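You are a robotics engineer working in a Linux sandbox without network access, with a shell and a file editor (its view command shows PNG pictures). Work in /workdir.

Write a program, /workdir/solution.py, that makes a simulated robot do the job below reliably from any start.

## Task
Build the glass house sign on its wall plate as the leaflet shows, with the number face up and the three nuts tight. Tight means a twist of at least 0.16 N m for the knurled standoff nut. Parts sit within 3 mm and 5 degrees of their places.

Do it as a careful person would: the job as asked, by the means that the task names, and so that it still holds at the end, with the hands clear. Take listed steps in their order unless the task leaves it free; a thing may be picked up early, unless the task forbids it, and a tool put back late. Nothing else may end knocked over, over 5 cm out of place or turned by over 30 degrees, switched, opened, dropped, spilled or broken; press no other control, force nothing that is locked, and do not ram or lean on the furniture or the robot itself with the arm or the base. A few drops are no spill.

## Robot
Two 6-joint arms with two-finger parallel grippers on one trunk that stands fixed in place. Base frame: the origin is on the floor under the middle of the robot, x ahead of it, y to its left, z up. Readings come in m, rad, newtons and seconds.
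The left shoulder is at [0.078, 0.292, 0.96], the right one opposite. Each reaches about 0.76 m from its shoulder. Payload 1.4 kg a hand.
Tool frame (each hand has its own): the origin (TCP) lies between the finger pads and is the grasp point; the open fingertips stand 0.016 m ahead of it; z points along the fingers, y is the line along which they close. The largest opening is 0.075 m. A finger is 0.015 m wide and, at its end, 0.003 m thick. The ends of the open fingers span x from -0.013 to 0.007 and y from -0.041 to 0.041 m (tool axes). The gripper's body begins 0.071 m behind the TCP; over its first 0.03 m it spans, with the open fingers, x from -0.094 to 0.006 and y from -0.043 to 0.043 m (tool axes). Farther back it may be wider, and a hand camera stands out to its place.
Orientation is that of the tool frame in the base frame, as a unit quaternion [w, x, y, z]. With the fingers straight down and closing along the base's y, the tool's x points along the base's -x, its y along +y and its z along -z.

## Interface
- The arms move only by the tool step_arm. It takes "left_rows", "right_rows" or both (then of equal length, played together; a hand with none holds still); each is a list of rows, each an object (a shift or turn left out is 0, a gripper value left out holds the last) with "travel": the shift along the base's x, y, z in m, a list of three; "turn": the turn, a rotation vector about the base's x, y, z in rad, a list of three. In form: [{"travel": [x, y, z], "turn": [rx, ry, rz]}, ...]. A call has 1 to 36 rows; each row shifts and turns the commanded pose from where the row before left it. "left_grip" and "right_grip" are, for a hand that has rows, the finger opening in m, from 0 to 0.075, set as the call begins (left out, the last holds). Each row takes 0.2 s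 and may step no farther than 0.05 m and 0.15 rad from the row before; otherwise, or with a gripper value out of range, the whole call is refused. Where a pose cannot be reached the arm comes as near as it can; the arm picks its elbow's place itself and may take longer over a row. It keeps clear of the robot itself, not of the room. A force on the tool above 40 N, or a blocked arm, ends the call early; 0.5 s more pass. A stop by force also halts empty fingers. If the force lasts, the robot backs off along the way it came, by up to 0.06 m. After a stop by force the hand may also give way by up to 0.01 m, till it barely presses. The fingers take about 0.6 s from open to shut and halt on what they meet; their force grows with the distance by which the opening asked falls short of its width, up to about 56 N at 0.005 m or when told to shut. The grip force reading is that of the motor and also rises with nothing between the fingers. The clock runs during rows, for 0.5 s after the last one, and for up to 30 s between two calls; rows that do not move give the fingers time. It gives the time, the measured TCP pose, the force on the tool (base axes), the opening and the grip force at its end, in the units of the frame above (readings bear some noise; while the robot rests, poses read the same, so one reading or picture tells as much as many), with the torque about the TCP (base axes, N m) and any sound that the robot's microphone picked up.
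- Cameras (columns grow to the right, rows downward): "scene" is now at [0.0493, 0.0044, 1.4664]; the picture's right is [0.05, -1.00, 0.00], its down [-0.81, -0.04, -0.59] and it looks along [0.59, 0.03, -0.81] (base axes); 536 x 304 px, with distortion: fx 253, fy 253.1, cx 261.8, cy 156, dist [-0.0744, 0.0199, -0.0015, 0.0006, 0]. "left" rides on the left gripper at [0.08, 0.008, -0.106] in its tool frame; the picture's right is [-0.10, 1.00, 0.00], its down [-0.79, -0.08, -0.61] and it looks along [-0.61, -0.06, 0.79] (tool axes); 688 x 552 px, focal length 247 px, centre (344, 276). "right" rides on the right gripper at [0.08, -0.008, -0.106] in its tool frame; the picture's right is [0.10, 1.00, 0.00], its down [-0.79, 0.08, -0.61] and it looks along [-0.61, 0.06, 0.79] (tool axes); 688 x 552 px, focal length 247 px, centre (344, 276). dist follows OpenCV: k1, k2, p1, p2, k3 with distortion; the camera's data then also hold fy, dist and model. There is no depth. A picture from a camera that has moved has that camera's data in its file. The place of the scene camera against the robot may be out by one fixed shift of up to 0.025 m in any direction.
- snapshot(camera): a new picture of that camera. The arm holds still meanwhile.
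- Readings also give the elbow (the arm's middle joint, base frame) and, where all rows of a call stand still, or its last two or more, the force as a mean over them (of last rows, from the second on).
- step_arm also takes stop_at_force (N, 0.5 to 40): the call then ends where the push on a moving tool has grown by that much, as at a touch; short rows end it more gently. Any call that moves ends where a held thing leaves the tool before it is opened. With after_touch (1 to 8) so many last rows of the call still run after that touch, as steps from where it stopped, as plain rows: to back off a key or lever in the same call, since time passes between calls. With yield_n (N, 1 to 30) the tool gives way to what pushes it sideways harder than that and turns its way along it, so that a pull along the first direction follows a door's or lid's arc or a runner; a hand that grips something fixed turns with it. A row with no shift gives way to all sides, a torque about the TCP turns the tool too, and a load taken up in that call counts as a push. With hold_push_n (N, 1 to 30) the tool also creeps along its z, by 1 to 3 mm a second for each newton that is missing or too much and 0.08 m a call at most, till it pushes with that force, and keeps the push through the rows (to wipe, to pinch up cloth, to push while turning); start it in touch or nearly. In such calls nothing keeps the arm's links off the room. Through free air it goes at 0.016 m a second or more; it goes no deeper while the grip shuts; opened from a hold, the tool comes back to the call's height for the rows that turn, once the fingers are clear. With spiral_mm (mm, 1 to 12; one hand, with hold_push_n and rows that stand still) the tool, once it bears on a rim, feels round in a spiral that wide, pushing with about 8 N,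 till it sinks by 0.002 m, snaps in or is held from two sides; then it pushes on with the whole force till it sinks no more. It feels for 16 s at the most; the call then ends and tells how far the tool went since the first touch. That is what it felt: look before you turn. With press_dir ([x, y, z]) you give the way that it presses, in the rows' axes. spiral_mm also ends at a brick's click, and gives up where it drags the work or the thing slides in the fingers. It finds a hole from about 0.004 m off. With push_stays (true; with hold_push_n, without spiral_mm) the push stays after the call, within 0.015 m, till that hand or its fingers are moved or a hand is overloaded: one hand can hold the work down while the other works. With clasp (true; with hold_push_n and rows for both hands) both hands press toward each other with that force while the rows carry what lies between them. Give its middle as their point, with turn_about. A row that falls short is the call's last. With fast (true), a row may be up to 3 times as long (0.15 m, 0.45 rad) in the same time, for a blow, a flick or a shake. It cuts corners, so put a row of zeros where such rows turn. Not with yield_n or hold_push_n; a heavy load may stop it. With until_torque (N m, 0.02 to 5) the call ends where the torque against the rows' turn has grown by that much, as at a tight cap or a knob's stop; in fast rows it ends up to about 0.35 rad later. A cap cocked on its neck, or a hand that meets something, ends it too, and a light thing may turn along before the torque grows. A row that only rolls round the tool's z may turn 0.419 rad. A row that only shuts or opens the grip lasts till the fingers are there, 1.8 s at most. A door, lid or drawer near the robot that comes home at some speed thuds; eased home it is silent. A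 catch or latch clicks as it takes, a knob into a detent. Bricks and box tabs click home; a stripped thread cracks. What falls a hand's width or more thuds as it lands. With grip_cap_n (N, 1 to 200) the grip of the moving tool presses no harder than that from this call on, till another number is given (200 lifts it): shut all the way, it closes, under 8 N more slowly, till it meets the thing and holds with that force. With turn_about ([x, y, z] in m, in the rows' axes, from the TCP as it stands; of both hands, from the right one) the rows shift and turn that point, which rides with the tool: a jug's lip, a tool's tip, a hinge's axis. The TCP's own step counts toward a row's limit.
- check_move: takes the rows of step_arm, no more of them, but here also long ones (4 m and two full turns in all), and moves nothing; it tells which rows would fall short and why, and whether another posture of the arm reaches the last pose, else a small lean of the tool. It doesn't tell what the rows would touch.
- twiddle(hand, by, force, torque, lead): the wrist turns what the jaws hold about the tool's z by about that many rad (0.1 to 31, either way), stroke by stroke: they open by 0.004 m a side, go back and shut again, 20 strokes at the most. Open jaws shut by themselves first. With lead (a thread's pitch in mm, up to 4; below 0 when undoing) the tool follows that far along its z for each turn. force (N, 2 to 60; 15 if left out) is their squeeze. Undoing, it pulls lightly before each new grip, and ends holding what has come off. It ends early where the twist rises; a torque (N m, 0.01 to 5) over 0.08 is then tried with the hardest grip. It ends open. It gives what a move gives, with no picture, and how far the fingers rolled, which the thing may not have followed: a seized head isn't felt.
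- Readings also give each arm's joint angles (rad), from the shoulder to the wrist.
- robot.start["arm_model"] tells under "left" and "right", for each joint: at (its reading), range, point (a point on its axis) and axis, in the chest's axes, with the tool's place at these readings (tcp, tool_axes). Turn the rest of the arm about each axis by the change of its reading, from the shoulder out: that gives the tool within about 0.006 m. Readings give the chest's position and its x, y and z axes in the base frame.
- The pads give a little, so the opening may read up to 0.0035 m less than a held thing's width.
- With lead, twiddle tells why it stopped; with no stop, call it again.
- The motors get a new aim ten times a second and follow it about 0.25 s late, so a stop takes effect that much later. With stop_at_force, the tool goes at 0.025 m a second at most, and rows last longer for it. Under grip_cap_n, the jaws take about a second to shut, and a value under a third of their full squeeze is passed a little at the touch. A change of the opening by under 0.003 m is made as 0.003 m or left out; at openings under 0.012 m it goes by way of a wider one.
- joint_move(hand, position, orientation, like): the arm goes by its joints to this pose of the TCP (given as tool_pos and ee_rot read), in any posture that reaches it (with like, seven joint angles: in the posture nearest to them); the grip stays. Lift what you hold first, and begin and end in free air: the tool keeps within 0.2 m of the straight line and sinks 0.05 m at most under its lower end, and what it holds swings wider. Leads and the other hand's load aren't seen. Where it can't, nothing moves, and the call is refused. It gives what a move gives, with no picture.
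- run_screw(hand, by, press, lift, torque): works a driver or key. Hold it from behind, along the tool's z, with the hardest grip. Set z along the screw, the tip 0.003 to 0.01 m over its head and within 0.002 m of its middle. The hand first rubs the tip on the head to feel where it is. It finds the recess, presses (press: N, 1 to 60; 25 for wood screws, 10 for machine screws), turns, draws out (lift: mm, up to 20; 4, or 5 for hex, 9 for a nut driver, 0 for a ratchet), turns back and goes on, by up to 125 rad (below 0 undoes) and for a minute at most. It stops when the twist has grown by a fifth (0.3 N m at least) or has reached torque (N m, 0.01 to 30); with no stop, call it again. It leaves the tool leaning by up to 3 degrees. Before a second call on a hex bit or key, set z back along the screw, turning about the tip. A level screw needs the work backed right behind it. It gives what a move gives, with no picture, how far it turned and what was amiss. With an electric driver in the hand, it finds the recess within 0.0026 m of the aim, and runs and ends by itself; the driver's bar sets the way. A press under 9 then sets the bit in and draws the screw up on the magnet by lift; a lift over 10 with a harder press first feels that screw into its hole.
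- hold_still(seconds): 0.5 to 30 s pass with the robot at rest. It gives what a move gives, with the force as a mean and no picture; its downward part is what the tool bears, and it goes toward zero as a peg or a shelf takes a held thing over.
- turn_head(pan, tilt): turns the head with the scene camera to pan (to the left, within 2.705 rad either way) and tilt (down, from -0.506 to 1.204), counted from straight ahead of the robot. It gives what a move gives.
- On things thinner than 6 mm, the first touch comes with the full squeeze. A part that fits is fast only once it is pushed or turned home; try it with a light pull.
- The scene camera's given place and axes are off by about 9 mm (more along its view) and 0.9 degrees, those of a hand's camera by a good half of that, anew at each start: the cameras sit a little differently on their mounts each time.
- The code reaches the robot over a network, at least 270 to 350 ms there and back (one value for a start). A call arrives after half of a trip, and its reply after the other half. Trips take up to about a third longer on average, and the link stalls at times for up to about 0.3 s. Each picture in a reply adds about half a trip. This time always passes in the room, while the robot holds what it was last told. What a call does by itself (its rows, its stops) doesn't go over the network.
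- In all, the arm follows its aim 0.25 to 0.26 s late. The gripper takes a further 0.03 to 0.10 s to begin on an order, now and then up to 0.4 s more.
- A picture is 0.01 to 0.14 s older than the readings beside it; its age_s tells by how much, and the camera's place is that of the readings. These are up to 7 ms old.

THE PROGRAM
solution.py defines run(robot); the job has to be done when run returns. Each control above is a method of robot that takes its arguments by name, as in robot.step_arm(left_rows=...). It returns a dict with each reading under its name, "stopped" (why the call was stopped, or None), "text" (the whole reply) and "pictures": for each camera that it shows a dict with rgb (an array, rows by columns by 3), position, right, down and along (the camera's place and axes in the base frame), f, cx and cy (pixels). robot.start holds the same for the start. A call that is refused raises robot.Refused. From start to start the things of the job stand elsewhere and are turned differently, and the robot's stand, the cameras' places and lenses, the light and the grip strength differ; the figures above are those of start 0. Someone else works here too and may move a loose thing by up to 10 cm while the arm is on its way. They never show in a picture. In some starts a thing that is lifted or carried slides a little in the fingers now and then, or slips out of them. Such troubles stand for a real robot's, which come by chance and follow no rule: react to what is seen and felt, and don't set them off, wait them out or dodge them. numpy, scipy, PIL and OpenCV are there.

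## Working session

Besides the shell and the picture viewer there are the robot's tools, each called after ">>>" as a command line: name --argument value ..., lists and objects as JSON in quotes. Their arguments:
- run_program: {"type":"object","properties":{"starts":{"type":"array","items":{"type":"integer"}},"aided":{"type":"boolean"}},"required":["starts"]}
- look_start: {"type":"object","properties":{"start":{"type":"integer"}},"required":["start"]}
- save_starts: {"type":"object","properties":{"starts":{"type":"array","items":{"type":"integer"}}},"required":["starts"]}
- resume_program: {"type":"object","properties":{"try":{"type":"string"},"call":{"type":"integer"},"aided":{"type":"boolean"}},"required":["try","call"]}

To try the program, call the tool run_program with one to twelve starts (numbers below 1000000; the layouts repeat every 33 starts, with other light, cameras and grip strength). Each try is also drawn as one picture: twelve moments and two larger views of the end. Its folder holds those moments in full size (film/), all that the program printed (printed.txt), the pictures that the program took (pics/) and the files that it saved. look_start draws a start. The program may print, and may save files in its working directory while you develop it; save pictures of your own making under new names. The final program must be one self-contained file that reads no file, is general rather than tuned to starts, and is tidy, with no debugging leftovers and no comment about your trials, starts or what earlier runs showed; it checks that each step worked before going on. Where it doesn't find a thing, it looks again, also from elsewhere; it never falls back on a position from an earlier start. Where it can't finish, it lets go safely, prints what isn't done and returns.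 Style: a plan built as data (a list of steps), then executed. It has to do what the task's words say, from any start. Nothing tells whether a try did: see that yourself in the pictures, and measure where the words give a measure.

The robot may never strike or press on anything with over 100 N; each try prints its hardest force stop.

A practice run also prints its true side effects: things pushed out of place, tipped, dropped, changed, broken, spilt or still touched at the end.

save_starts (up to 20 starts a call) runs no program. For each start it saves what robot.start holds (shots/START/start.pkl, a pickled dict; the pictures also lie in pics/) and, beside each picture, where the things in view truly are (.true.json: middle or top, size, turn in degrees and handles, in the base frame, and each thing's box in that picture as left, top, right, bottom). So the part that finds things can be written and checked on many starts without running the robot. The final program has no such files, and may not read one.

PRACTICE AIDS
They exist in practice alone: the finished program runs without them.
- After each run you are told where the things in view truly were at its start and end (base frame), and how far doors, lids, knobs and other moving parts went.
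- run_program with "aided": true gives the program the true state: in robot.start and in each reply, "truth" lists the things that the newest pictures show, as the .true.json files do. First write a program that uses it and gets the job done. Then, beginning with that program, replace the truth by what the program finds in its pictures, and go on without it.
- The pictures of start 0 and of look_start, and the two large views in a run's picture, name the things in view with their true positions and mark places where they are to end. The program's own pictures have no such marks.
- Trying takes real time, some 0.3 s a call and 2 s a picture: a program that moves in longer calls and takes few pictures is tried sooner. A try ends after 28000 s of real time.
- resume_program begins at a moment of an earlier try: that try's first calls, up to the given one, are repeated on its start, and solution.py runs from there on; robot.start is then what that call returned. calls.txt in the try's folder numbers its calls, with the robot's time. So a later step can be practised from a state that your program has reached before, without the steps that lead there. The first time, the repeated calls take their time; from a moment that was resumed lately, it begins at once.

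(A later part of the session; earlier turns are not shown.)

```bash
cd /workdir && for s in 2 3 4 6; do echo "== $s"; grep -E "^(ASIDE|strokes|NOT TIGHT|=== (1[4-9]))|spun|^stroke " runs/021_start$s/dev.txt | awk '/spun/{printf "%s ", $2; next} /^stroke /{printf "| S%s n%s tw%s | ", $2,$4,$6; next} {print ""; printf "%s ", $0}'; echo; done
```

```text
== 2

=== 14: calls 329 sim 486.6 real 2103 cpu 77 move 1656 pic 362/158 
ASIDE 0.008 
strokes right 50 59 -1 [0.11 0.16] | S8 n-61 tw0.05 | | S8 n-59 tw0.04 | -26 -34 -34 -19 -34 -36 -34 | S40 n-60 tw0.07 | -27 -17 | S40 n-60 tw0.06 | -22 -38 | S40 n-60 tw0.09 | -43 -33 | S40 n-59 tw0.08 | -29 -21 | S200 n-59 tw0.04 | 
NOT TIGHT 
=== 15: calls 410 sim 691.0 real 3630 cpu 87 move 3131 pic 405/174 
ASIDE 0.012 
strokes right 45 66 6 [0.11 0.19] | S8 n-61 tw0.06 | | S8 n-57 tw0.07 | -40 -41 -41 -44 -41 -46 -44 | S40 n-61 tw0.02 | -43 -41 | S40 n-61 tw0.06 | -42 -43 | S40 n-60 tw0.05 | -41 -37 | S40 n-63 tw0.01 | -37 -46 | S200 n-63 tw0.07 | 
NOT TIGHT 
=== 16: calls 485 sim 897.9 real 5254 cpu 97 move 4703 pic 449/190 
ASIDE 0.016 
strokes right 45 58 -2 [0.11 0.23] | S8 n-59 tw0.08 | | S8 n-60 tw0.11 | -40 -55 -59 -47 -46 -53 -52 | S40 n-60 tw0.05 | -61 -53 | S40 n-60 tw0.04 | -41 -52 | S40 n-61 tw0.06 | -60 -50 | S40 n-59 tw0.14 | -45 -52 | S200 n-60 tw0.06 | 
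NOT TIGHT 
=== 17: calls 558 sim 1115.8 real 6939 cpu 106 move 6338 pic 490/206 
== 3

=== 14: calls 411 sim 636.7 real 2662 cpu 108 move 2092 pic 444/187 
ASIDE 0.012 
strokes right 50 49 -11 [0.11 0.17] | S8 n-59 tw0.09 | | S8 n-59 tw0.07 | -57 -61 -65 -70 -60 -60 -58 | S40 n-62 tw0.08 | -54 -59 | S40 n-60 tw0.09 | -51 -50 | S40 n-59 tw0.05 | -47 -64 | S40 n-60 tw0.05 | -61 -66 | S200 n-61 tw0.09 | 
NOT TIGHT 
=== 15: calls 486 sim 852.5 real 4433 cpu 118 move 3811 pic 487/203 
ASIDE 0.016 
strokes right 45 55 -5 [0.11 0.21] | S8 n-60 tw0.06 | | S8 n-59 tw0.06 | -47 -48 -58 -46 -60 -54 -58 | S40 n-61 tw0.10 | -47 -63 | S40 n-60 tw0.04 | -55 -38 | S40 n-60 tw0.10 | -53 -59 | S40 n-61 tw0.11 | -46 -49 | S200 n-59 tw0.05 | 
NOT TIGHT 
=== 16: calls 562 sim 1079.7 real 6339 cpu 129 move 5652 pic 543/221 
ASIDE 0.022 
strokes right 45 47 -13 [0.11 0.24] | S8 n-58 tw0.06 | | S8 n-60 tw0.13 | -29 -43 -66 -63 -59 -56 -64 | S40 n-62 tw0.03 | -51 -74 | S40 n-60 tw0.06 | -52 -65 | S40 n-61 tw0.03 | -50 -57 | S40 n-60 tw0.07 | -63 -69 | S200 n-61 tw0.05 | 
NOT TIGHT 
=== 17: calls 635 sim 1319.6 real 8408 cpu 139 move 7675 pic 580/237 
== 4

=== 14: calls 415 sim 601.8 real 2362 cpu 91 move 1772 pic 490/198 
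ASIDE 0.016 
strokes right 60 40 20 [0.11 0.12] | S8 n-21 tw0.08 | | S8 n-20 tw0.06 | -78 -63 -81 -60 -66 -65 -69 | S40 n-20 tw0.05 | -61 -77 | S40 n-22 tw0.06 | -74 -73 | S40 n-20 tw0.04 | -57 -68 | S40 n-19 tw0.10 | -60 -68 | S200 n-20 tw0.06 | 
NOT TIGHT 
=== 15: calls 492 sim 823.6 real 4346 cpu 100 move 3705 pic 533/216 
ASIDE 0.022 
strokes right 55 57 -3 [0.11 0.17] | S8 n-57 tw0.08 | | S8 n-60 tw0.08 | -64 -65 -58 -65 -72 -76 -68 | S40 n-59 tw0.07 | -59 -68 | S40 n-60 tw0.09 | -52 -58 | S40 n-58 tw0.06 | -55 -70 | S40 n-59 tw0.05 | -70 -82 | S200 n-58 tw0.01 | 
NOT TIGHT 
=== 16: calls 566 sim 1062.9 real 6316 cpu 111 move 5610 pic 588/232 
ASIDE 0.008 
strokes right 45 49 -11 [0.11 0.16] | S8 n-58 tw0.06 | | S8 n-60 tw0.06 | -12 -22 -11 -4 -14 -22 -25 | S40 n-60 tw0.09 | -21 -13 | S40 n-60 tw0.08 | -32 -37 | S40 n-60 tw0.07 | -36 -31 | S40 n-60 tw0.06 | -26 -11 | S200 n-59 tw0.10 | 
NOT TIGHT 
=== 17: calls 646 sim 1268.3 real 7653 cpu 120 move 6897 pic 629/248 
=== 18: calls 654 sim 1283.0 real 7682 cpu 123 move 6918 pic 635/252 
== 6

=== 14: calls 328 sim 478.1 real 1688 cpu 80 move 1220 pic 371/167 
ASIDE 0.008 
strokes left 55 12 -48 [0.11 0.17] | S8 n-60 tw0.07 | | S8 n-57 tw0.09 | -45 -41 -55 -50 -51 -59 -54 | S40 n-60 tw0.09 | -41 -53 | S40 n-61 tw0.08 | -44 -49 | S40 n-60 tw0.09 | -39 -48 | S40 n-59 tw0.09 | -45 -41 | S200 n-59 tw0.05 | 
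NOT TIGHT 
=== 15: calls 413 sim 685.7 real 3306 cpu 88 move 2785 pic 415/183 
ASIDE 0.012 
strokes left 45 14 -46 [0.11 0.22] | S8 n-60 tw0.05 | | S8 n-53 tw0.06 | -46 -54 -53 -47 -57 -44 -62 | S40 n-61 tw0.01 | -61 -51 | S40 n-60 tw0.07 | -41 -54 | S40 n-61 tw0.07 | -49 -50 | S40 n-60 tw0.09 | -47 -55 | S200 n-60 tw0.12 | 
NOT TIGHT 
=== 16: calls 504 sim 907.9 real 4888 cpu 98 move 4318 pic 456/201 
ASIDE 0.016 
strokes left 45 5 -55 [0.11 0.18] | S8 n-61 tw0.01 | | S8 n-60 tw0.04 | -42 -46 -49 -45 -59 -50 -50 | S40 n-60 tw0.07 | -43 -55 | S40 n-60 tw0.03 | -47 -42 | S40 n-60 tw0.08 | -49 -49 | S40 n-60 tw0.07 | -53 -48 | S200 n-62 tw0.10 | 
NOT TIGHT 
=== 17: calls 574 sim 1122.9 real 6529 cpu 108 move 5918 pic 488/217 
```

```bash
cd /workdir && grep -n "def plan_strokes" -A95 old/v4/job.py | sed -n 1,110p
```

```text
586:    def plan_strokes(self, nut):
587-        """Chooses the hand, its lean and the widest range of yaws in which it can turn a nut."""
588-        choices = []
589-        points = [self.stud(nut.stud, height) for height in (STUD_TOP + 0.02, SEAT["nut"])]
590-        skip = [self.plate] + [part for part in self.parts if part.stud == nut.stud]
591-        for arm, pitch, spare in product(self.arms, (45, 50, 55, 60, 65), (0.11, 0.07)):
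592-            yaws = []
593-            for way in (1, -1):
594-                for yaw in arm.bearing(points[0]) + way * np.arange(0, 41, 5):
595-                    poses = [apex_at(point, facing(yaw, pitch)) for point in points]
596-                    if arm.room(poses, spare) < spare or self.clearance(arm, poses[1], AJAR, skip) < 0.004:
597-                        break
598-                    yaws.append(yaw)
599-            if len(yaws) > 5:
600-                choices.append((np.ptp(yaws) - pitch / 2 + 500 * spare, arm.side, pitch, max(yaws), min(yaws)))
601-        if not choices:
602-            raise Trouble("no hand can turn the nut")
603-        _, side, pitch, first, last = max(choices)
604-        note("strokes", side, pitch, round(first), round(last))  # DEV
605-        return self.arms[side == "right"], pitch, first, last
606-
607-    def screw_on(self, stud):
608-        """Puts a nut on a stud, runs it down with light strokes of the hand and pulls it tight with a firm grip."""
609-        self.slip_on("nut", stud)
610-        nut = self.mounted("nut", stud)
611-        arm, pitch, first, last = self.plan_strokes(nut)
612-        descent = 0.001 * (first - last) / 360
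613-
614-        def at(yaw):
615-            return apex_at(self.stud(stud, nut.pose.p[2] + 0.004), facing(yaw, pitch))
616-
617-        def round_to(end):
618-            start = heading(arm.tool.pose.R[:, 2])
619-            return [at(yaw) for yaw in np.linspace(start, end, int(abs(end - start) / 7.5) + 2)[1:]]
620-
621-        def see():
622-            nut.doubt = nut.doubt + spread([0, 0, 1], 0)
623-            self.expect(nut, self.look([arm], {nut: []}, tag="nut"), 0.2)
624-
625-        self.visit(arm, shifted(at((first + last) / 2), 0.025 * Z), AJAR)
626-        see()
627-        self.move(arm, straight(arm.tool.pose, at((first + last) / 2)), gain=0.7)
628-        idle, firm_strokes = [], 0
629-        for stroke in range(int(0.012 / descent)):
630-            self.move(arm, round_to(first), grip=AJAR, pause=3, pace=0.045, gain=0.5)
631-            if stroke % 4 == 0 or firm_strokes:
632-                see()
633-            self.settle(arm, at(first), 0.003)
634-            was = nut_yaw(self, nut)  # DEV
635-            if not firm_strokes and nut.pose.p[2] > SEAT["nut"] + 0.0012 and stroke * descent < 0.0075:
636-                self.move(arm, round_to(last), grip=0, pause=4, pace=0.045, grip_cap_n=8)
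637-                idle.append(arm.torque[2])
638-                nut.pose.p[2] -= 0.9 * descent
639-                note("stroke", stroke, "nut %.0f" % ((nut_yaw(self, nut) - was - 10) % -360 + 10), "est %.1f" % (nut.pose.p[2] * 1e3), arm.torque[2], truth(self, nut))  # DEV
640-                continue
641-            firm_strokes += 1
642-            self.grip(arm, 0, wait=4, grip_cap_n=45 if firm_strokes * descent < 0.002 else 200)
643-            if not self.move(arm, round_to(last + 7), pace=0.045, until_torque=TWIST - 0.03):
644-                self.move(arm, swing(arm.tool.pose, self.stud(stud, STUD_TOP), -7), wait=2)
645-            # The joints' friction shows in the reading as it did while the nut ran free.
646-            twist = arm.torque[2] - (np.median(idle) if len(idle) > 2 else 0.12)
647-            note("firm", stroke, "nut %.0f" % ((nut_yaw(self, nut) - was - 10) % -360 + 10), "est %.1f" % (nut.pose.p[2] * 1e3), arm.torque[2], "twist %.2f" % twist, STATE["reply"][arm.side + "_gripper_force"], truth(self, nut), truth(self, self.plate))  # DEV
648-            if twist > TWIST:
649-                self.grip(arm, AJAR, wait=4)
650-                self.rise(arm, 0.025)
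651-                self.plate.doubt = self.plate.doubt + resting(0.7, 1.5)
652-                return
653-        raise Trouble("the nut doesn't come tight")
654-
655-    def inspect(self):
656-        """Checks that the nuts are all the way down."""
657-        if self.gauge("nut") > 0.0025:
658-            raise Trouble("a nut stands high on its stud")
659-
660-    def stand_clear(self):
661-        self.travel({arm: self.park(arm) for arm in self.arms}, {arm: OPEN for arm in self.arms})
662-
663-
664-PLAN = ([("find the board", Job.find_board), ("check the hand cameras", Job.calibrate), ("look over the kit", Job.survey)]
665-        + [(f"long barrel on stud {i + 1}", Job.slip_on, "long", i) for i in range(3)]
666-        + [("green disc", Job.lay_disc, "green")]
667-        + [(f"short barrel on stud {i + 1}", Job.slip_on, "short", i) for i in range(3)]
668-        + [("clear disc, number up", Job.lay_disc, "clear")]
669-        + [(f"bush on stud {i + 1}", Job.slip_on, "bush", i) for i in range(3)]
670-        + [("bushes down in the glass", Job.seat_bushes)]
671-        + [(f"nut tight on stud {i + 1}", Job.screw_on, i) for i in range(3)]
672-        + [("last look at the sign", Job.inspect)])
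673-
674-
675-def attempt(job, name, action, *arguments):
676-    """Tells whether an action went through, and prints why if it didn't."""
677-    try:
678-        action(job, *arguments)
679-    except (Trouble, job.robot.Refused) as trouble:
680-        print(f"{name}: {trouble}")
681-        note("TROUBLE", name, trouble, STATE["reply"].get("time"))  # DEV
```

```bash
cd /workdir && for s in 0 1 2 3 4 6 7 8 17 28 31; do echo "== $s"; awk '/^## 10 /{p=1} /^## 15 /{p=0} p' runs/021_start$s/dev.txt | grep -E "pressed|gauge|^  done \[.*\] \[|TROUBLE" | cut -c1-190; done
```

```text
== 0
  done [-0.2 0.8 104.7] [-0.4 0.4 104.7] [0.0 0.4 104.7] true [  0   1 107] y-89 t0
  done [-0.4 0.7 104.7] [-0.5 0.4 104.7] [-0.2 0.4 104.7] true [  0   1 107] y-89 t0
  pressed [0.7 0.1 113.2] true [ 50   0 114] y-6 t0 true [  0   1 107] y-89 t0 true [  0   1 107] y-89 t0 [-0.8 -0.7  3.2]
  pressed [3.3 2.6 111.5] true [-24  44 114] y-5 t0 true [  0   1 107] y-89 t0 true [  2   1 107] y-91 t0 [4.2 2.3 1. ]
  pressed [0.7 0.7 111.3] true [-25 -42 114] y6 t0 true [  3   1 107] y-91 t0 true [  3   1 107] y-91 t0 [-2.1 -1.1  4.3]
  gauge bush 0 113.0 13 0.41 true [ 50   0 114] y-11 t5
  gauge bush 1 113.0 56 0.71 true [-24  44 114] y-5 t4
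  gauge bush 2 113.0 63 0.77 true [-25 -42 114] y7 t1
  gauge bush 0 113.0 -24 0.10 true [ 73 -10 114] y133 t180
TROUBLE bushes down in the glass a bush is missing from its stud 583.3
TROUBLE bushes down in the glass no hand can take the bush from where it is 597.9
TROUBLE bushes down in the glass no hand can take the bush from where it is 597.9
TROUBLE bushes down in the glass no hand can take the bush from where it is 597.9
== 1
  done [-0.7 -0.1 104.7] [-0.7 -0.2 104.7] [-0.6 -0.2 104.7] true [  0  -1 107] y-90 t0
  done [-1.2 0.0 104.7] [-1.2 -0.0 104.7] [-1.2 -0.0 104.7] true [ -1  -1 107] y-90 t0
  done [-0.7 0.4 104.7] [-0.7 0.3 104.7] [-0.6 0.3 104.7] true [  0   0 107] y-90 t0
  pressed [0.2 0.7 111.5] true [ 51   0 113] y-7 t0 true [  0   0 107] y-90 t0 true [  0   0 107] y-90 t0 [-1.4 -0.8  5.3]
  pressed [-0.0 0.1 111.4] true [-24  44 113] y6 t0 true [  1   1 107] y-90 t0 true [  1   1 107] y-90 t0 [-1.6 -0.5  4.1]
  pressed [0.9 0.6 120.5] true [-24 -42 123] y-5 t19 true [  1   1 107] y-91 t0 true [  1   1 107] y-90 t0 [-4.7 -1.8 10.3]
  gauge bush 0 109.1 35 0.57 true [ 50   0 110] y-4 t0
  gauge bush 1 109.1 57 0.71 true [-24  44 110] y5 t0
  gauge bush 2 112.5 67 0.78 true [-25 -43 114] y-4 t7
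TROUBLE bushes down in the glass the fingers have missed the clear disc 906.4
  gauge bush 0 115.0 -15 0.18 true [-26 -13 114] y-177 t180
TROUBLE bushes down in the glass a bush is missing from its stud 932.9
  pressed [1.2 -4.1 121.1] true [ 55  -1 124] y177 t43 true [  3  -3 107] y-90 t0 true [  3  -3 107] y-90 t0 [-3.5  1.5  5.5]
  gauge bush 0 109.1 -19 0.16 true [ 76  -7 114] y-24 t180
TROUBLE bushes down in the glass a bush is missing from its stud 1174.8
TROUBLE bushes down in the glass no hand can take the bush from where it is 1188.2
== 2
  done [-0.2 0.2 104.7] [-0.3 -0.0 104.7] [-0.1 -0.0 104.7] true [  0   0 107] y-90 t0
  pressed [1.1 0.0 112.2] true [ 51   0 113] y-6 t1 true [  0   0 107] y-90 t0 true [  0   0 107] y-90 t0 [4.6 3.5 5.1]
  pressed [0.8 0.6 111.2] true [-24  44 113] y4 t0 true [  0   1 107] y-89 t0 true [  1   1 107] y-90 t0 [2.  1.9 5.3]
  pressed [0.2 0.1 111.7] true [-24 -43 114] y7 t0 true [  0   2 107] y-91 t0 true [  0   2 107] y-90 t0 [-9.3 -3.9  1.9]
  gauge bush 0 109.1 17 0.44 true [ 50   0 110] y-3 t0
  gauge bush 1 109.6 55 0.70 true [-25  44 110] y2 t0
  gauge bush 2 113.5 62 0.75 true [-25 -43 114] y7 t6
  gauge bush 0 109.1 20 0.47 true [ 50   0 110] y-3 t0
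  gauge bush 1 109.6 55 0.70 true [-25  44 110] y6 t0
  gauge bush 2 109.6 66 0.78 true [-25 -43 110] y16 t0
== 3
  done [-0.8 0.0 104.7] [-0.9 -0.0 104.7] [-0.8 -0.0 104.7] true [ -1   0 107] y-89 t0
  done [-0.1 0.0 104.7] [-0.2 -0.0 104.7] [-0.1 -0.0 104.7] true [  0   0 107] y-89 t0
  pressed [1.1 -0.9 111.9] true [ 51   0 113] y-2 t0 true [  0   0 107] y-89 t0 true [  0   0 107] y-89 t0 [1.5 1.5 4.3]
  pressed [1.0 -0.1 110.9] true [-24  43 112] y13 t0 true [  1  -1 107] y-90 t0 true [  1  -1 107] y-90 t0 [-1.3 -1.6  3.5]
  pressed [0.2 0.3 113.3] true [-25 -43 114] y14 t5 true [  2  -1 107] y-90 t0 true [  2  -1 107] y-90 t0 [-1.5 -0.6  4.2]
  gauge bush 0 109.1 16 0.44 true [ 51   0 110] y5 t0
  gauge bush 1 109.6 65 0.78 true [-24  43 110] y7 t0
  gauge bush 2 113.0 65 0.81 true [-25 -43 114] y14 t6
  gauge bush 0 109.1 18 0.45 true [ 50   0 110] y3 t0
  gauge bush 1 109.6 63 0.77 true [-24  43 110] y7 t0
  gauge bush 2 110.1 63 0.79 true [-25 -43 110] y20 t0
== 4
  done [-0.0 0.7 104.7] [0.1 0.9 104.7] [-0.1 0.9 104.7] true [  0   0 107] y-89 t0
  done [-0.1 0.8 104.7] [-0.2 0.6 104.7] [0.0 0.6 104.7] true [  0   0 107] y-89 t0
  pressed [2.2 -0.9 120.4] true [ 51   0 123] y-14 t16 true [  0   0 107] y-89 t0 true [  0   0 107] y-89 t0 [-3.3 -0.5  3.4]
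  pressed [3.0 0.9 110.9] true [-24  44 113] y12 t1 true [  1   0 107] y-89 t0 true [  1   0 107] y-90 t0 [ 2.3 -0.1  2.6]
  pressed [0.3 0.7 111.9] true [-25 -43 113] y9 t0 true [  2   0 107] y-90 t0 true [  1   0 107] y-90 t0 [1.  1.7 5.4]
  gauge bush 0 109.6 35 0.61 true [ 51  -1 110] y-2 t0
  gauge bush 1 109.6 51 0.69 true [-24  43 110] y13 t0
  gauge bush 2 110.1 66 0.81 true [-24 -44 110] y9 t0
== 6
  done [-0.6 0.4 104.7] [-0.6 0.3 104.7] [-0.5 0.3 104.7] true [  0   0 107] y-90 t0
  pressed [0.5 0.6 109.6] true [ 51   0 110] y14 t0 true [  0   0 107] y-90 t0 true [  0   0 107] y-90 t0 [0.1 1.  4.6]
  pressed [-0.3 0.9 109.4] true [-24  43 111] y20 t0 true [  0  -1 107] y-90 t0 true [  0  -1 107] y-91 t0 [-1.4  0.3  1.2]
  pressed [0.5 -0.3 112.4] true [-24 -44 113] y13 t1 true [  0  -1 107] y-91 t0 true [  0  -1 107] y-90 t0 [-0.2  0.   4. ]
  gauge bush 0 109.1 25 0.52 true [ 50  -1 110] y0 t0
  gauge bush 1 109.6 51 0.70 true [-25  42 110] y19 t0
  gauge bush 2 110.1 61 0.75 true [-25 -44 110] y12 t0
== 7
  done [1.1 0.2 104.7] [1.0 0.2 104.7] [1.1 0.2 104.7] true [  2   0 107] y-90 t0
  done [-0.6 -0.3 104.7] [-0.5 -0.2 104.7] [-0.6 -0.2 104.7] true [  0  -1 107] y-90 t0
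  pressed [0.6 0.3 111.0] true [ 51   0 113] y14 t0 true [  0  -1 107] y-90 t0 true [  0  -1 107] y-90 t0 [-0.3 -0.3  5.7]
  pressed [0.5 0.0 120.4] true [-24  43 123] y12 t16 true [  1  -1 107] y-90 t0 true [  1  -1 107] y-91 t0 [-5.5  3.3  9.3]
  pressed [0.1 1.2 112.8] true [-25 -43 114] y0 t0 true [  1  -1 107] y-91 t0 true [  1  -1 107] y-90 t0 [-0.1  0.2  6.5]
  gauge bush 0 109.1 26 0.51 true [ 51  -1 110] y11 t0
  gauge bush 1 112.5 46 0.63 true [-24  43 114] y8 t6
  gauge bush 2 113.0 63 0.75 true [-25 -43 114] y0 t6
  gauge bush 0 109.6 28 0.52 true [ 50   0 110] y14 t0
  gauge bush 1 109.6 57 0.71 true [-25  43 110] y14 t0
  gauge bush 2 109.6 69 0.79 true [-25 -43 110] y-4 t0
== 8
  done [-0.2 0.2 104.7] [-0.2 0.3 104.7] [-0.3 0.3 104.7] true [  0   0 107] y-90 t0
  pressed [0.3 0.3 112.0] true [ 51   0 113] y13 t1 true [  0   0 107] y-90 t0 true [  0   0 107] y-90 t0 [ 1.9 -0.1  5. ]
  pressed [0.2 0.5 109.4] true [-24  43 111] y16 t1 true [  0  -1 107] y-91 t0 true [  1  -1 107] y-91 t0 [-5.5  2.4  4.3]
  pressed [0.9 0.2 113.0] true [-24 -43 114] y-8 t0 true [  1  -1 107] y-90 t0 true [  1  -1 107] y-90 t0 [-1.3 -0.8  2.8]
  gauge bush 0 109.1 13 0.41 true [ 51  -1 110] y8 t0
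  gauge bush 1 109.6 54 0.70 true [-24  43 110] y10 t0
  gauge bush 2 113.5 63 0.76 true [-24 -43 114] y-8 t6
  gauge bush 0 109.1 12 0.40 true [ 51   0 110] y3 t0
  gauge bush 1 110.1 56 0.71 true [-24  43 110] y19 t0
  gauge bush 2 110.1 65 0.78 true [-24 -43 110] y-12 t0
== 17
  done [-0.1 0.3 104.7] [-0.2 0.0 104.7] [0.0 0.0 104.7] true [  0   0 107] y-90 t0
  pressed [0.8 0.8 110.3] true [ 50   0 113] y-5 t0 true [  0   0 107] y-90 t0 true [  0   0 107] y-90 t0 [2.1 0.8 3.2]
  pressed [-0.3 0.8 110.6] true [-24  44 112] y9 t0 true [  1  -1 107] y-90 t0 true [  1   0 107] y-90 t0 [1.3 0.6 3.6]
  pressed [0.6 0.5 111.5] true [-25 -43 113] y9 t2 true [  1   0 107] y-90 t0 true [  1   0 107] y-90 t0 [-3.4 -0.9  3.9]
  gauge bush 0 109.6 31 0.57 true [ 50   0 110] y-3 t0
  gauge bush 1 109.6 54 0.69 true [-24  43 110] y6 t0
  gauge bush 2 109.6 63 0.78 true [-25 -43 110] y10 t0
== 28
  done [-0.5 0.4 104.7] [-0.7 0.0 104.7] [-0.3 0.0 104.7] true [  0   0 107] y-89 t0
  pressed [0.9 0.2 110.1] true [ 51   0 113] y10 t2 true [  0   0 107] y-89 t0 true [  1   0 107] y-89 t0 [-14.6   6.6   2.6]
  pressed [-0.3 0.1 111.3] true [-24  43 114] y12 t1 true [  1  -1 107] y-90 t0 true [  1  -1 107] y-90 t0 [-5.6  2.1  4.5]
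  pressed [0.9 0.5 111.4] true [-24 -44 113] y7 t0 true [  1  -2 107] y-90 t0 true [  1  -1 107] y-90 t0 [2.5 0.7 4.6]
  gauge bush 0 109.1 22 0.49 true [ 51   0 110] y10 t0
  gauge bush 1 109.6 51 0.70 true [-24  43 110] y6 t0
  gauge bush 2 110.1 62 0.78 true [-24 -44 110] y8 t0
== 31
  done [0.8 -0.4 104.7] [0.8 -0.4 104.7] [0.8 -0.4 104.7] true [  1  -1 107] y-90 t0
  done [0.2 -0.1 104.7] [0.3 0.1 104.7] [0.1 0.1 104.7] true [  1   0 107] y-90 t0
  pressed [0.4 0.2 112.5] true [ 50   0 114] y14 t2 true [  1   0 107] y-90 t0 true [  1   0 107] y-90 t0 [ 0.3 -0.1  2.9]
  pressed [-0.1 0.5 111.9] true [-24  44 113] y19 t0 true [  1   0 107] y-90 t0 true [  1   0 107] y-90 t0 [-2.4  0.9  4.1]
  pressed [-0.0 0.0 111.7] true [-25 -44 113] y13 t0 true [  1  -1 107] y-90 t0 true [  1  -1 107] y-90 t0 [ 7.5 -4.4  1.8]
  gauge bush 0 109.1 19 0.46 true [ 50  -1 110] y-8 t0
  gauge bush 1 109.6 46 0.66 true [-25  43 110] y20 t0
  gauge bush 2 110.6 51 0.71 true [-24 -44 110] y9 t0
```

```bash
cd /workdir && for s in 0 1 2; do echo "== $s"; awk '/^## 14 /{p=1} /^## 15 /{p=0} p' runs/021_start$s/dev.txt | head -48 | cut -c1-200; done
```

```text
== 0
## 14 bushes down in the glass
look#108 peer | right [-0.3 -0.1 0.4 ; 0.0 -0.0 0.0] 0.83
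look#109 peer | left [-1.0 -1.1 0.7 ; -0.1 -0.0 -0.1] 0.88
  gauge bush 0 113.0 13 0.41 true [ 50   0 114] y-11 t5
  gauge bush 1 113.0 56 0.71 true [-24  44 114] y-5 t4
  gauge bush 2 113.0 63 0.77 true [-25 -42 114] y7 t1
   hold there 0 left -45 0 -90 0.08 0.07
look#110 disc hover | clear [0.0 -0.0 -0.0 ; -0.0 -0.0 0.0] 0.87 | left [1.5 1.9 2.3 ; -0.1 -0.1 0.4] 0.79
look#111 disc near | clear [0.1 -0.1 -0.0 ; 0.0 -0.0 -0.0] 0.75 | left [-0.8 0.3 0.3 ; -0.1 0.0 -0.1] 0.81
  settle left [2.0 -1.2 -1.1]
look#112 disc at | left [-0.7 0.0 0.7 ; 0.0 -0.2 -0.2] 0.81
  settle left [0.8 -1.6 -0.4]
  rim true [  3   1 107] y-91 t0 opening 0.005
  settle left [-0.7 0.4 -0.5]
look#113 peer | left [0.4 0.8 -1.0 ; 0.0 0.0 0.2] 0.87
look#114 peer | right [-0.5 1.9 -0.4 ; 0.1 0.1 0.3] 0.82
  gauge bush 0 113.0 -24 0.10 true [ 73 -10 114] y133 t180
TROUBLE bushes down in the glass a bush is missing from its stud 583.3
    is bush [ 73 -10 114] y 133.0 t 180
    is bush [-24  44 114] y -10.0 t 6
    is bush [-26 -42 110] y 24.0 t 0
=== t1: calls 413 sim 583.3 real 2691 cpu 91 move 2113 pic 472/201
look#115 out | left [-3.6 -2.6 1.7 ; -0.3 -0.3 0.3] 0.91 | right [-0.6 0.1 1.0 ; 0.2 -0.2 0.0] 0.83
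  guess [72.3 -39.9 120.3] None 10 0.45 [-0. -1.  0.]
  guess [118.1 24.1 5.3] None 10 0.50 [0. 0. 1.]
look#116 peer | left [-1.4 -2.3 1.2 ; -0.2 -0.1 -0.1] 0.79
look#117 peer | right [0.2 0.4 0.2 ; 0.0 0.0 -0.0] 0.77
  confirm long 16 0.52 short 15 0.54 bush 15 0.71 nut 14 0.54 [119.1 20.1 9.3] [-0.26 -0.97  0.  ]
  found true [ 73 -10 114] y133 t180
TROUBLE bushes down in the glass no hand can take the bush from where it is 597.9
=== t2: calls 420 sim 597.9 real 2719 cpu 96 move 2130 pic 477/205
TROUBLE bushes down in the glass no hand can take the bush from where it is 597.9
=== t3: calls 420 sim 597.9 real 2720 cpu 97 move 2130 pic 477/205
TROUBLE bushes down in the glass no hand can take the bush from where it is 597.9
=== t4: calls 420 sim 597.9 real 2720 cpu 97 move 2130 pic 477/205
== 1
## 14 bushes down in the glass
look#147 peer | right [0.8 0.0 2.5 ; 0.4 -0.1 0.2] 0.85
look#148 peer | left [-1.1 -1.3 0.4 ; 0.0 -0.1 -0.0] 0.85
  gauge bush 0 109.1 35 0.57 true [ 50   0 110] y-4 t0
  gauge bush 1 109.1 57 0.71 true [-24  44 110] y5 t0
  gauge bush 2 112.5 67 0.78 true [-25 -43 114] y-4 t7
   hold there 0 right -5 0 -90 0.08 0.07
look#149 disc hover | clear [0.2 0.0 0.0 ; -0.0 0.0 0.0] 0.52 | right [-0.7 1.6 0.2 ; 0.1 0.0 0.4] 0.71
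   !! 883.4 ["right hand out of reach, approached as far as the arm can: row 2 (row 2: the arm would meet the robot's body; short by 0.006 m and 0.0 rad)"]
look#150 disc near | clear [0.0 0.0 -0.0 ; 0.0 0.0 0.0] 0.64 | right [0.8 -0.8 0.1 ; 0.0 -0.0 -0.1] 0.76
   !! 886.8 ["right hand out of reach, approached as far as the arm can: row 2 (row 2: the arm would meet the robot's body; short by 0.003 m and 0.0 rad)"]
  settle right [-0.9 -1.4 -25.6]
   !! 889.3 ["right hand out of reach, approached as far as the arm can: row 1 (row 1: the arm would meet the robot's body; short by 0.012 m and 0.0 rad)"]
look#151 disc at | right [0.2 -0.3 -0.0 ; -0.0 0.0 -0.0] 0.74
  settle right [33.4 -25.1 -23.9] [11.1 -10.6 -14.5] [10.1 -8.5 -13.7] [7.9 -7.8 -12.8] [7.4 -7.4 -11.7] [6.2 -6.5 -10.5]
  rim true [ -1  -2 123] y-90 t27 opening 0.0
TROUBLE bushes down in the glass the fingers have missed the clear disc 906.4
    is clear [ -1  -2 123] y -90.0 t 27
=== t3: calls 622 sim 906.4 real 4270 cpu 141 move 3472 pic 648/263
  settle right [-0.1 0.1 -7.8] [-0.4 -0.1 -7.3] [-0.9 -0.5 -7.1] [-1.0 -0.9 -6.7] [-1.1 -1.0 -6.4] [-1.3 -1.6 -6.1]
look#152 out | left [-3.8 -0.7 -0.7 ; 0.0 -0.1 0.2] 0.76 | right [-1.0 -0.7 -0.4 ; -0.0 -0.5 0.1] 0.85
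  disc guess 0.07 [50.3 -222.1 60.0 ; 0.0 -0.0 9.2] 0.16 [2.3 -0.0 123.3 ; 0.0 -0.0 1.1] 0.72 [-0.1 -1.5 105.0 ; 0.0 -0.0 -2.2] true [  2  -3 107] y-90 t0
look#153 peer | left [0.3 1.1 0.3 ; 0.1 -0.1 0.1] 0.85
look#154 peer | right [-0.1 0.7 -0.2 ; -0.1 0.1 0.2] 0.79
  gauge bush 0 115.0 -15 0.18 true [-26 -13 114] y-177 t180
TROUBLE bushes down in the glass a bush is missing from its stud 932.9
    is bush [-26 -13 114] y -177.0 t 180
    is bush [-25  44 124] y -75.0 t 25
    is bush [-24 -44 114] y 27.0 t 4
=== t4: calls 637 sim 932.9 real 4507 cpu 144 move 3700 pic 655/267
look#155 out | left [-3.3 -0.3 0.3 ; 0.0 -0.1 0.3] 0.91 | right [-1.6 -1.0 -0.6 ; -0.0 -0.1 0.5] 0.81
  guess [-30.0 -11.9 112.7] None 41 0.73 [ 0. -0. -1.]
look#156 peer | right [-0.5 -0.8 0.7 ; 0.1 -0.1 -0.1] 0.82
look#157 peer | left [-0.8 -0.8 -0.7 ; 0.1 -0.0 -0.1] 0.83
  confirm long 12 0.34 short 35 0.43 bush 143 0.81 nut 60 0.56 [-27.0 -13.9 112.7] [ 0. -0. -1.]
  found true [-26 -13 114] y-177 t180
plan shift left take -38 50 0.0406 put -36 35 [-137.8 305.6 21.1] [-0.91 -0.41 -0.07]
look#158 hover | bush [-0.2 1.0 -0.0 ; -0.0 -0.0 -0.0] 0.86 | left [-1.7 -1.0 0.5 ; 0.1 -0.1 -0.1] 0.78
look#159 grasp | bush [-0.1 0.2 -0.0 ; -0.0 -0.0 0.0] 0.74 | left [1.5 2.1 -1.0 ; 0.1 0.2 0.4] 0.67
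  settle left [-0.2 -1.1 -6.2] [-1.2 -0.4 -0.2]
  grasp miss [1.1 0.4 -1.1] true [-25 -14 115] y177 t179 opening 0.0194 8.9
look#160 put | left [1.5 -0.4 2.1 ; -0.2 -0.5 0.5] 0.89
  settle left [-0.8 -0.7 -4.6] [0.6 -0.1 -2.3] [0.3 -0.2 -2.2] [0.3 0.0 -2.0] [0.3 0.1 -1.9] [0.2 0.4 -1.9]
look#161 out | left [0.1 0.4 -0.0 ; 0.0 -0.0 0.1] 0.89 | right [-0.2 -0.3 -0.5 ; 0.0 -0.1 -0.0] 0.83
  guess [-150.0 296.8 9.3] None 56 0.89 [-0.7 -0.7  0. ]
look#162 peer | left [-0.3 -1.3 0.1 ; -0.1 0.2 0.1] 0.86
  stagger (0, 11) 24 41 41
look#163 peer | right [0.4 0.0 -1.9 ; 0.1 -0.1 0.0] 0.85
== 2
## 14 bushes down in the glass
look#86 peer | right [-0.4 -0.0 1.2 ; 0.1 -0.1 -0.0] 0.83
look#87 peer | left [-1.3 -0.6 0.4 ; -0.1 -0.1 -0.0] 0.89
  gauge bush 0 109.1 17 0.44 true [ 50   0 110] y-3 t0
  gauge bush 1 109.6 55 0.70 true [-25  44 110] y2 t0
  gauge bush 2 113.5 62 0.75 true [-25 -43 114] y7 t6
   hold there 0 left -5 0 90 0.08 0.08
look#88 disc hover | clear [0.1 0.1 0.0 ; -0.0 0.0 -0.0] 0.72 | left [-0.5 -2.0 -0.1 ; 0.8 -0.3 -0.5] 0.75
look#89 disc near | clear [0.0 0.0 0.0 ; 0.0 0.0 0.0] 0.65 | left [-0.1 -0.1 -0.8 ; 0.2 -0.0 -0.0] 0.81
  settle left [-1.2 -0.9 -0.3]
look#90 disc at | left [1.2 1.7 -0.4 ; 0.1 0.0 0.2] 0.83
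  settle left [-3.2 -1.9 -0.6] [-1.7 -3.1 1.0] [1.1 -0.3 1.8] [0.6 0.9 0.5]
  rim true [  0   2 108] y-90 t0 opening 0.0051
  settle left [-0.4 -0.1 0.1]
look#91 peer | left [0.4 0.5 0.4 ; 0.1 -0.1 0.1] 0.92
look#92 peer | right [-1.0 1.2 0.1 ; -0.0 0.0 0.1] 0.85
  gauge bush 0 109.1 20 0.47 true [ 50   0 110] y-3 t0
  gauge bush 1 109.6 55 0.70 true [-25  44 110] y6 t0
  gauge bush 2 109.6 66 0.78 true [-25 -43 110] y16 t0
=== 14: calls 329 sim 486.6 real 2103 cpu 77 move 1656 pic 362/158
```

```bash
cd /workdir && grep -h "!!" runs/021_start*/dev.txt | sed -E 's/[0-9.]+/N/g' | sort | uniq -c | sort -rn | head -20; for s in 0 1 2 3 4 6 7 8 17 26 28 31; do echo -n "$s: "; grep -c "!!" runs/021_start$s/dev.txt; done; echo; awk '/^## 6 /{p=1} p' runs/021_start26/dev.txt | head -60 | cut -c1-220
```

```text
      4    !! N ["left hand out of reach, approached as far as the arm can: row N (row N: the arm can't take that pose from this posture; short by N m and N rad)"]
      3    !! N ["right hand out of reach, approached as far as the arm can: row N (row N: the arm would meet the robot's body; short by N m and N rad)"]
      2    !! N ['stopped in row N (right hand): the arm was blocked (hand on something outside); the commanded pose is now the measured one']
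      1    !! N ['stopped in row N (right hand): the held thing left the tool; the commanded pose is now the measured one']
      1    !! N ['heard: thud', 'stopped in row N (left hand): the held thing left the tool; the commanded pose is now the measured one']
0: 0
1: 3
2: 0
3: 0
4: 0
6: 0
7: 0
8: 1
17: 1
26: 2
28: 4
31: 0

## 6 green disc
   hold there -30 right 10 50 90 0.07 0.05
   hold here 15 left -55 -90 -90 0.05 0.08
look#22 disc hover | green [0.2 -0.0 -0.0 ; 0.0 0.0 -0.2] 0.96 | left [-3.2 3.8 -1.2 ; 0.1 -0.1 0.0] 0.97
look#23 disc near | green [-0.1 0.1 0.0 ; 0.0 0.0 -0.0] 0.99 | left [0.8 -1.9 -0.3 ; 0.1 -0.2 0.0] 0.79
  settle left [-3.0 3.6 -0.2] [0.9 4.1 1.1] [-0.3 1.2 -2.0]
look#24 disc at | left [0.9 -1.9 -0.8 ; -0.0 0.0 0.0] 0.85
  settle left [-1.5 3.6 3.2] [0.2 0.0 0.4]
  rim true [ 19 235  63] y-90 t0 opening 0.0047
  settle left [0.1 -0.1 0.1]
look#25 peer | left [-0.4 -1.8 0.3 ; -0.4 -0.2 -0.2] 0.84
look#26 peer | right [-0.1 0.6 -0.7 ; -0.3 -0.1 0.3] 0.86
   hold there -31 right 45 -50 90 0.08 0.05
   hold here 15 right 45 -50 90 0.08 0.08
  stagger (0, 18) 5 55 55
look#27 disc hover | green [0.1 0.1 0.0 ; 0.0 0.0 -0.0] 0.92 | right [-3.2 1.9 -3.6 ; -0.7 -0.3 0.8] 0.94
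look#28 disc near | green [-0.1 -0.0 0.0 ; 0.0 0.0 0.0] 0.84 | right [1.8 -0.4 -0.2 ; 0.3 0.2 0.3] 0.92
  settle right [-3.3 0.6 -2.6] [-1.7 1.1 1.0]
look#29 disc at | right [2.9 -1.6 -1.4 ; -0.1 0.1 -0.2] 0.93
  settle right [-4.0 3.8 5.7] [-3.8 3.1 5.2] [0.2 -0.3 -1.6] [-0.3 -2.3 -6.5] [0.3 -0.5 -0.6]
  rim true [ 22 232  63] y-74 t0 opening 0.0046
  settle right [-5.1 2.4 0.4] [-4.0 2.5 1.3]
  stagger (0, 19) 29 55 55
look#30 peer | right [0.8 -0.7 -1.0 ; -0.1 0.2 -0.1] 0.86
look#31 peer | left [0.1 1.0 0.1 ; 0.1 0.1 0.1] 0.82
   hold there -32 right 15 50 90 0.08 0.08
  stagger (0, 14) 14 55 55
look#32 disc hover | green [-0.0 0.2 -0.0 ; 0.0 -0.0 -0.0] 0.99 | right [3.0 0.6 1.5 ; 0.1 -0.4 -0.1] 0.86
look#33 disc near | green [0.0 -0.0 0.0 ; 0.0 0.0 0.0] 0.99 | right [0.4 0.6 2.1 ; 0.1 -0.1 0.0] 0.85
   !! 301.6 ['stopped in row 9 (right hand): the arm was blocked (hand on something outside); the commanded pose is now the measured one']
  settle right [-4.8 -0.4 -35.3] [-4.5 -2.8 -38.6] [-4.2 -2.8 -39.0] [-4.2 -3.3 -36.6]
look#34 disc at | right [3.7 -0.8 1.0 ; 0.1 -0.2 -0.0] 0.61
  settle right [-8.4 -3.5 -17.7] [-3.8 -2.4 -15.3] [-1.0 -2.0 -14.3] [-0.5 -1.9 -13.1] [0.1 -1.5 -8.3] [0.6 -1.8 -8.4]
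  rim true [ 23 249  74] y-68 t14 opening 0.0
TROUBLE green disc the fingers have missed the green disc 318.0
    is green [ 23 249  74] y -68.0 t 14
=== t1: calls 143 sim 318.0 real 1180 cpu 94 move 930 pic 132/56
   !! 323.0 ['stopped in row 2 (right hand): the arm was blocked (hand on something outside); the commanded pose is now the measured one']
  settle right [-0.3 0.3 -8.3] [-1.5 0.7 -7.3]
  stagger (6, 0) 2 15 55
  stagger (0, 26) 11 55 55
look#35 out | left [0.1 0.1 0.2 ; -0.0 0.1 -0.0] 0.83 | right [-0.5 -0.1 0.2 ; 0.0 -0.1 -0.0] 0.86
  disc guess 0.91 [27.2 251.2 60.0 ; -0.0 0.0 20.5] 0.10 [-0.3 11.1 123.4 ; -0.0 -0.0 -41.7] 0.07 [0.2 -0.1 83.8 ; -0.0 -0.0 -43.4] true [ 27 252  62] y-70 t0
TROUBLE green disc no hand can take the green disc to the studs 341.8
=== t2: calls 153 sim 341.8 real 1313 cpu 120 move 1031 pic 136/58
TROUBLE green disc no hand can take the green disc to the studs 341.8
=== t3: calls 153 sim 341.8 real 1338 cpu 144 move 1031 pic 136/58
TROUBLE green disc no hand can take the green disc to the studs 341.8
=== t4: calls 153 sim 341.8 real 1363 cpu 168 move 1031 pic 136/58
```

```bash
cd /workdir && awk '/^## 6 /{p=1} /^## 7 /{p=0} p' runs/021_start1/dev.txt | grep -v "^look" | cut -c1-200 | head -70; cat replay.py
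```

```text
## 6 green disc
   hold there -31 right 20 0 -90 0.08 0.08
   hold here 30 right 20 -40 90 0.08 0.08
  stagger (0, 20) -23 -9 15
  stagger (0, 9) -11 55 55
  settle right [-1.4 -0.8 -3.5] [-1.1 0.6 -0.3]
  settle right [-3.8 5.7 4.4] [-2.5 2.7 -1.2] [0.2 -0.9 -5.6] [0.6 -0.9 -1.3] [0.7 -0.7 0.5]
  rim true [ 25 230  63] y-83 t0 opening 0.0046
  settle right [-0.4 0.2 0.6]
   hold there -31 right 15 0 -90 0.08 0.08
  stagger (0, 13) 43 55 55
  settle right [-1.5 -0.7 -1.4]
  settle right [-1.5 0.3 0.5]
  rim true [ 24 232  63] y-52 t0 opening 0.0046
  watch left 85 0.22 0 55
  stagger (5, 0) -38 6 6
  aim [0.2 1.2 127.6] [0.3 1.3 128.0] [0.2 1.3 127.8] true [  0   2 131] y-83 t0
  down [0.5 2.2 122.4] [0.3 1.8 122.8] [0.7 1.8 122.1] 
  down [0.2 0.1 122.2] [0.0 -0.1 122.1] [0.3 -0.1 122.0] 
  down [0.2 0.2 121.6] [0.1 -0.0 121.4] [0.3 -0.0 121.5] 
  down [0.6 0.9 122.0] [0.5 0.7 121.7] [0.7 0.7 121.6] 
  fed [0.3 1.3 122.8] [0.1 1.0 122.4] [0.4 1.0 122.4] true [  0   1 126] y-83 t0
  aim [1.0 2.1 128.6] [0.8 1.8 128.6] [1.2 1.8 128.3] true [  1   2 132] y-83 t0
  aim [-0.1 -0.4 127.6] [-0.1 -0.3 127.4] [-0.2 -0.3 127.6] true [  0   0 131] y-83 t0
  down [0.2 0.3 122.2] [0.2 0.3 121.9] [0.2 0.3 121.6] 
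  down [0.2 0.2 122.1] [0.2 0.2 121.8] [0.2 0.2 121.1] 
  down [0.2 0.3 121.3] [0.2 0.3 121.1] [0.2 0.3 121.1] 
  down [0.3 0.4 121.6] [0.3 0.4 121.3] [0.3 0.4 121.3] 
  fed [0.1 0.2 122.5] [0.1 0.2 122.1] [0.1 0.2 122.3] true [  0   0 126] y-83 t0
  aim [0.7 1.2 132.7] [0.8 1.3 132.6] [0.6 1.4 130.7] true [  1   1 135] y-83 t2
  down [1.2 2.1 124.4] [1.2 2.2 124.2] [1.1 2.2 122.7] 
  down [0.8 1.4 123.7] [0.8 1.5 123.6] [0.7 1.5 122.9] 
  down [0.4 0.7 122.2] [0.4 0.8 122.1] [0.3 0.8 122.0] 
  down [0.0 0.2 122.2] [0.0 0.2 122.1] [0.1 0.2 121.9] 
  aim [0.4 0.9 132.3] [0.0 0.3 132.2] [0.7 0.3 131.1] true [  0   1 135] y-83 t1
  down [1.0 1.6 124.2] [0.8 1.3 124.0] [1.2 1.3 122.4] 
  down [0.9 1.4 123.0] [0.8 1.2 122.9] [1.0 1.2 122.3] 
  down [0.9 1.4 121.9] [0.8 1.2 121.7] [1.0 1.2 121.8] 
  down [0.5 0.6 122.6] [0.5 0.5 122.5] [0.6 0.5 121.8] 
  aim [1.4 1.7 131.1] [1.4 1.6 130.9] [1.5 1.6 129.2] true [  1   2 134] y-83 t2
  aim [0.1 -0.3 126.5] [0.1 -0.4 126.5] [0.2 -0.4 126.0] true [  0   0 130] y-83 t0
  down [0.3 -0.1 122.2] [0.2 -0.2 122.1] [0.3 -0.2 121.5] 
  down [-0.1 -0.5 122.0] [0.2 -0.1 121.6] [-0.3 -0.1 121.6] 
  down [0.8 1.4 121.6] [1.0 1.6 121.7] [0.7 1.6 121.5] 
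  down [0.5 1.5 121.8] [0.1 0.9 121.3] [0.8 0.9 121.4] 
  fed [0.5 0.8 122.8] [0.2 0.4 122.2] [0.8 0.4 122.5] true [  0   1 126] y-83 t0
  aim [0.6 0.3 132.8] [0.7 0.5 132.5] [0.5 0.5 131.1] true [  1   1 136] y-84 t1
  down [0.7 0.3 124.0] [0.8 0.5 124.0] [0.5 0.5 122.5] 
  down [0.8 0.5 122.3] [0.9 0.8 122.3] [0.6 0.8 122.1] 
  down [0.7 0.9 122.4] [0.6 0.6 122.2] [0.8 0.6 122.2] 
  down [0.7 0.7 122.3] [0.6 0.6 122.1] [0.8 0.6 122.2] 
  aim [0.3 0.6 131.3] [0.3 0.6 131.5] [0.3 0.6 130.1] true [  0   1 134] y-84 t1
  down [0.7 1.2 123.6] [0.7 1.1 123.8] [0.7 1.2 121.9] 
  down [0.6 1.2 122.3] [0.5 1.0 121.9] [0.8 1.0 121.9] 
  down [0.5 0.6 121.6] [0.5 0.7 121.3] [0.4 0.7 121.5] 
  down [0.7 1.2 121.8] [0.7 1.1 121.5] [0.7 1.1 121.7] 
  fed [0.5 0.7 122.5] [0.6 0.8 122.1] [0.5 0.8 122.5] true [  0   1 126] y-84 t0
  aim [0.6 1.3 130.2] [0.3 0.9 130.2] [0.8 0.9 128.9] true [  1   1 133] y-84 t1
  down [0.1 0.4 122.9] [-0.1 0.0 122.9] [0.3 0.0 121.6] 
  down [-0.1 0.1 122.1] [-0.3 -0.2 121.9] [0.1 -0.2 121.7] 
  down [-0.1 -0.6 121.4] [0.2 -0.2 121.3] [-0.3 -0.2 121.2] 
  down [0.6 0.8 121.7] [0.7 1.0 121.6] [0.5 1.0 121.4] 
  fed [0.7 0.5 122.8] [0.8 0.7 122.6] [0.6 0.7 122.5] true [  1   1 126] y-84 t0
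  aim [1.0 0.7 128.6] [0.7 0.2 128.7] [1.3 0.2 127.7] true [  1   0 132] y-84 t1
  down [1.2 1.0 124.0] [0.9 0.6 124.1] [1.4 0.6 122.4] 
  down [1.1 0.4 123.8] [1.0 0.4 123.6] [1.1 0.4 122.8] 
  down [0.8 -0.0 122.5] [0.9 0.1 122.4] [0.8 0.1 122.3] 
  down [0.3 -0.6 122.2] [0.4 -0.5 122.2] [0.3 -0.5 121.9] 
  aim [0.6 0.6 132.4] [0.4 0.3 132.4] [0.8 0.3 131.6] true [  1   0 135] y-84 t1
  down [-0.1 -1.3 123.1] [0.1 -1.0 123.3] [-0.3 -1.0 122.2] 
from arm import *
from show import sheet
import pickle,glob,sys
from m0 import draw
def load(run,n): return pickle.load(open(f'/workdir/runs/{run}/log/{int(n):03d}.pkl','rb'))
def build(state):
    S,ops=state; B=[]
    for name,p,R,par in S:
        sh=board_shapes() if name=='board' else plate_shapes() if name=='plate' else part_shapes(name,ANY if par is not None and par>0 and name not in POSTS else LIGHT) if name in RADIUS else gripper_shapes(round(ops[name=='right'],3),0.0012) if name!='camera' else []
        B.append(Body(name,Pose(p,R),None,sh))
    for b,s in zip(B,S): b.parent=None if s[3] is None else B[s[3]]
    return B
def views(e,which='state'):
    B=build(e[which]); V=[]
    for cam,p in e['pics']:
        v=View(Picture(p),B[-2+(cam=='right')],B[:-2]); v.search(2); v.tag=f"{cam[0]} {e['tag']}"; V.append(v)
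    return B,V
def label(im,t):
    im=np.ascontiguousarray(im); cv2.putText(im,t,(3,14),0,0.5,(0,0,255),1); return im
if __name__=='__main__':
    # run cols scale half centre(hand letter, p plate or f full) overlay looks
    run,cols,scale,half,who,over=sys.argv[1:7]; ims=[]
    for n in sys.argv[7:]:
        only=n[-1] if n[-1] in 'lr' else None; n=n.rstrip('lr')
        B,V=views(load(run,n))
        for v in V:
            if only and v.tag[0]!=only: continue
            if over=='0': v.edges=v.edges[:1]; v.owner=v.owner[:1]; v.weight=v.weight[:1]; v.found=v.found[:1]; v.normal=v.normal[:1]
            c=None if who=='f' else ((B[1].world()([0,0,0.1]) if who=='p' else B[-4+(who=='r')].world()([0.006,0,0.016])-0.012*Z),int(half))
            ims.append(label(draw(v,int(scale),crop=c),n+' '+v.tag))
    sheet(ims,int(cols))
```

```bash
cd /workdir && export OMP_NUM_THREADS=1 && python replay.py 021_start0 2 3 110 p 0 109 112 113 114 && grep -n "" runs/021_start0/calls.txt | sed -n 396,414p | cut -c1-200
```

```text
396:396 535.0 s snapshot
397:397 539.6 s step_arm
398:398 540.0 s snapshot
399:399 545.8 s step_arm
400:400 546.2 s snapshot
401:401 548.4 s step_arm
402:402 548.7 s snapshot
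403:403 551.0 s step_arm
404:404 551.3 s snapshot
405:405 554.3 s step_arm
406:406 562.4 s step_arm
407:407 568.8 s step_arm
408:408 570.4 s step_arm
409:409 573.2 s step_arm
410:410 578.1 s step_arm
411:411 578.4 s snapshot
412:412 583.3 s step_arm
413:413 583.6 s snapshot
414:414 587.0 s step_arm
```

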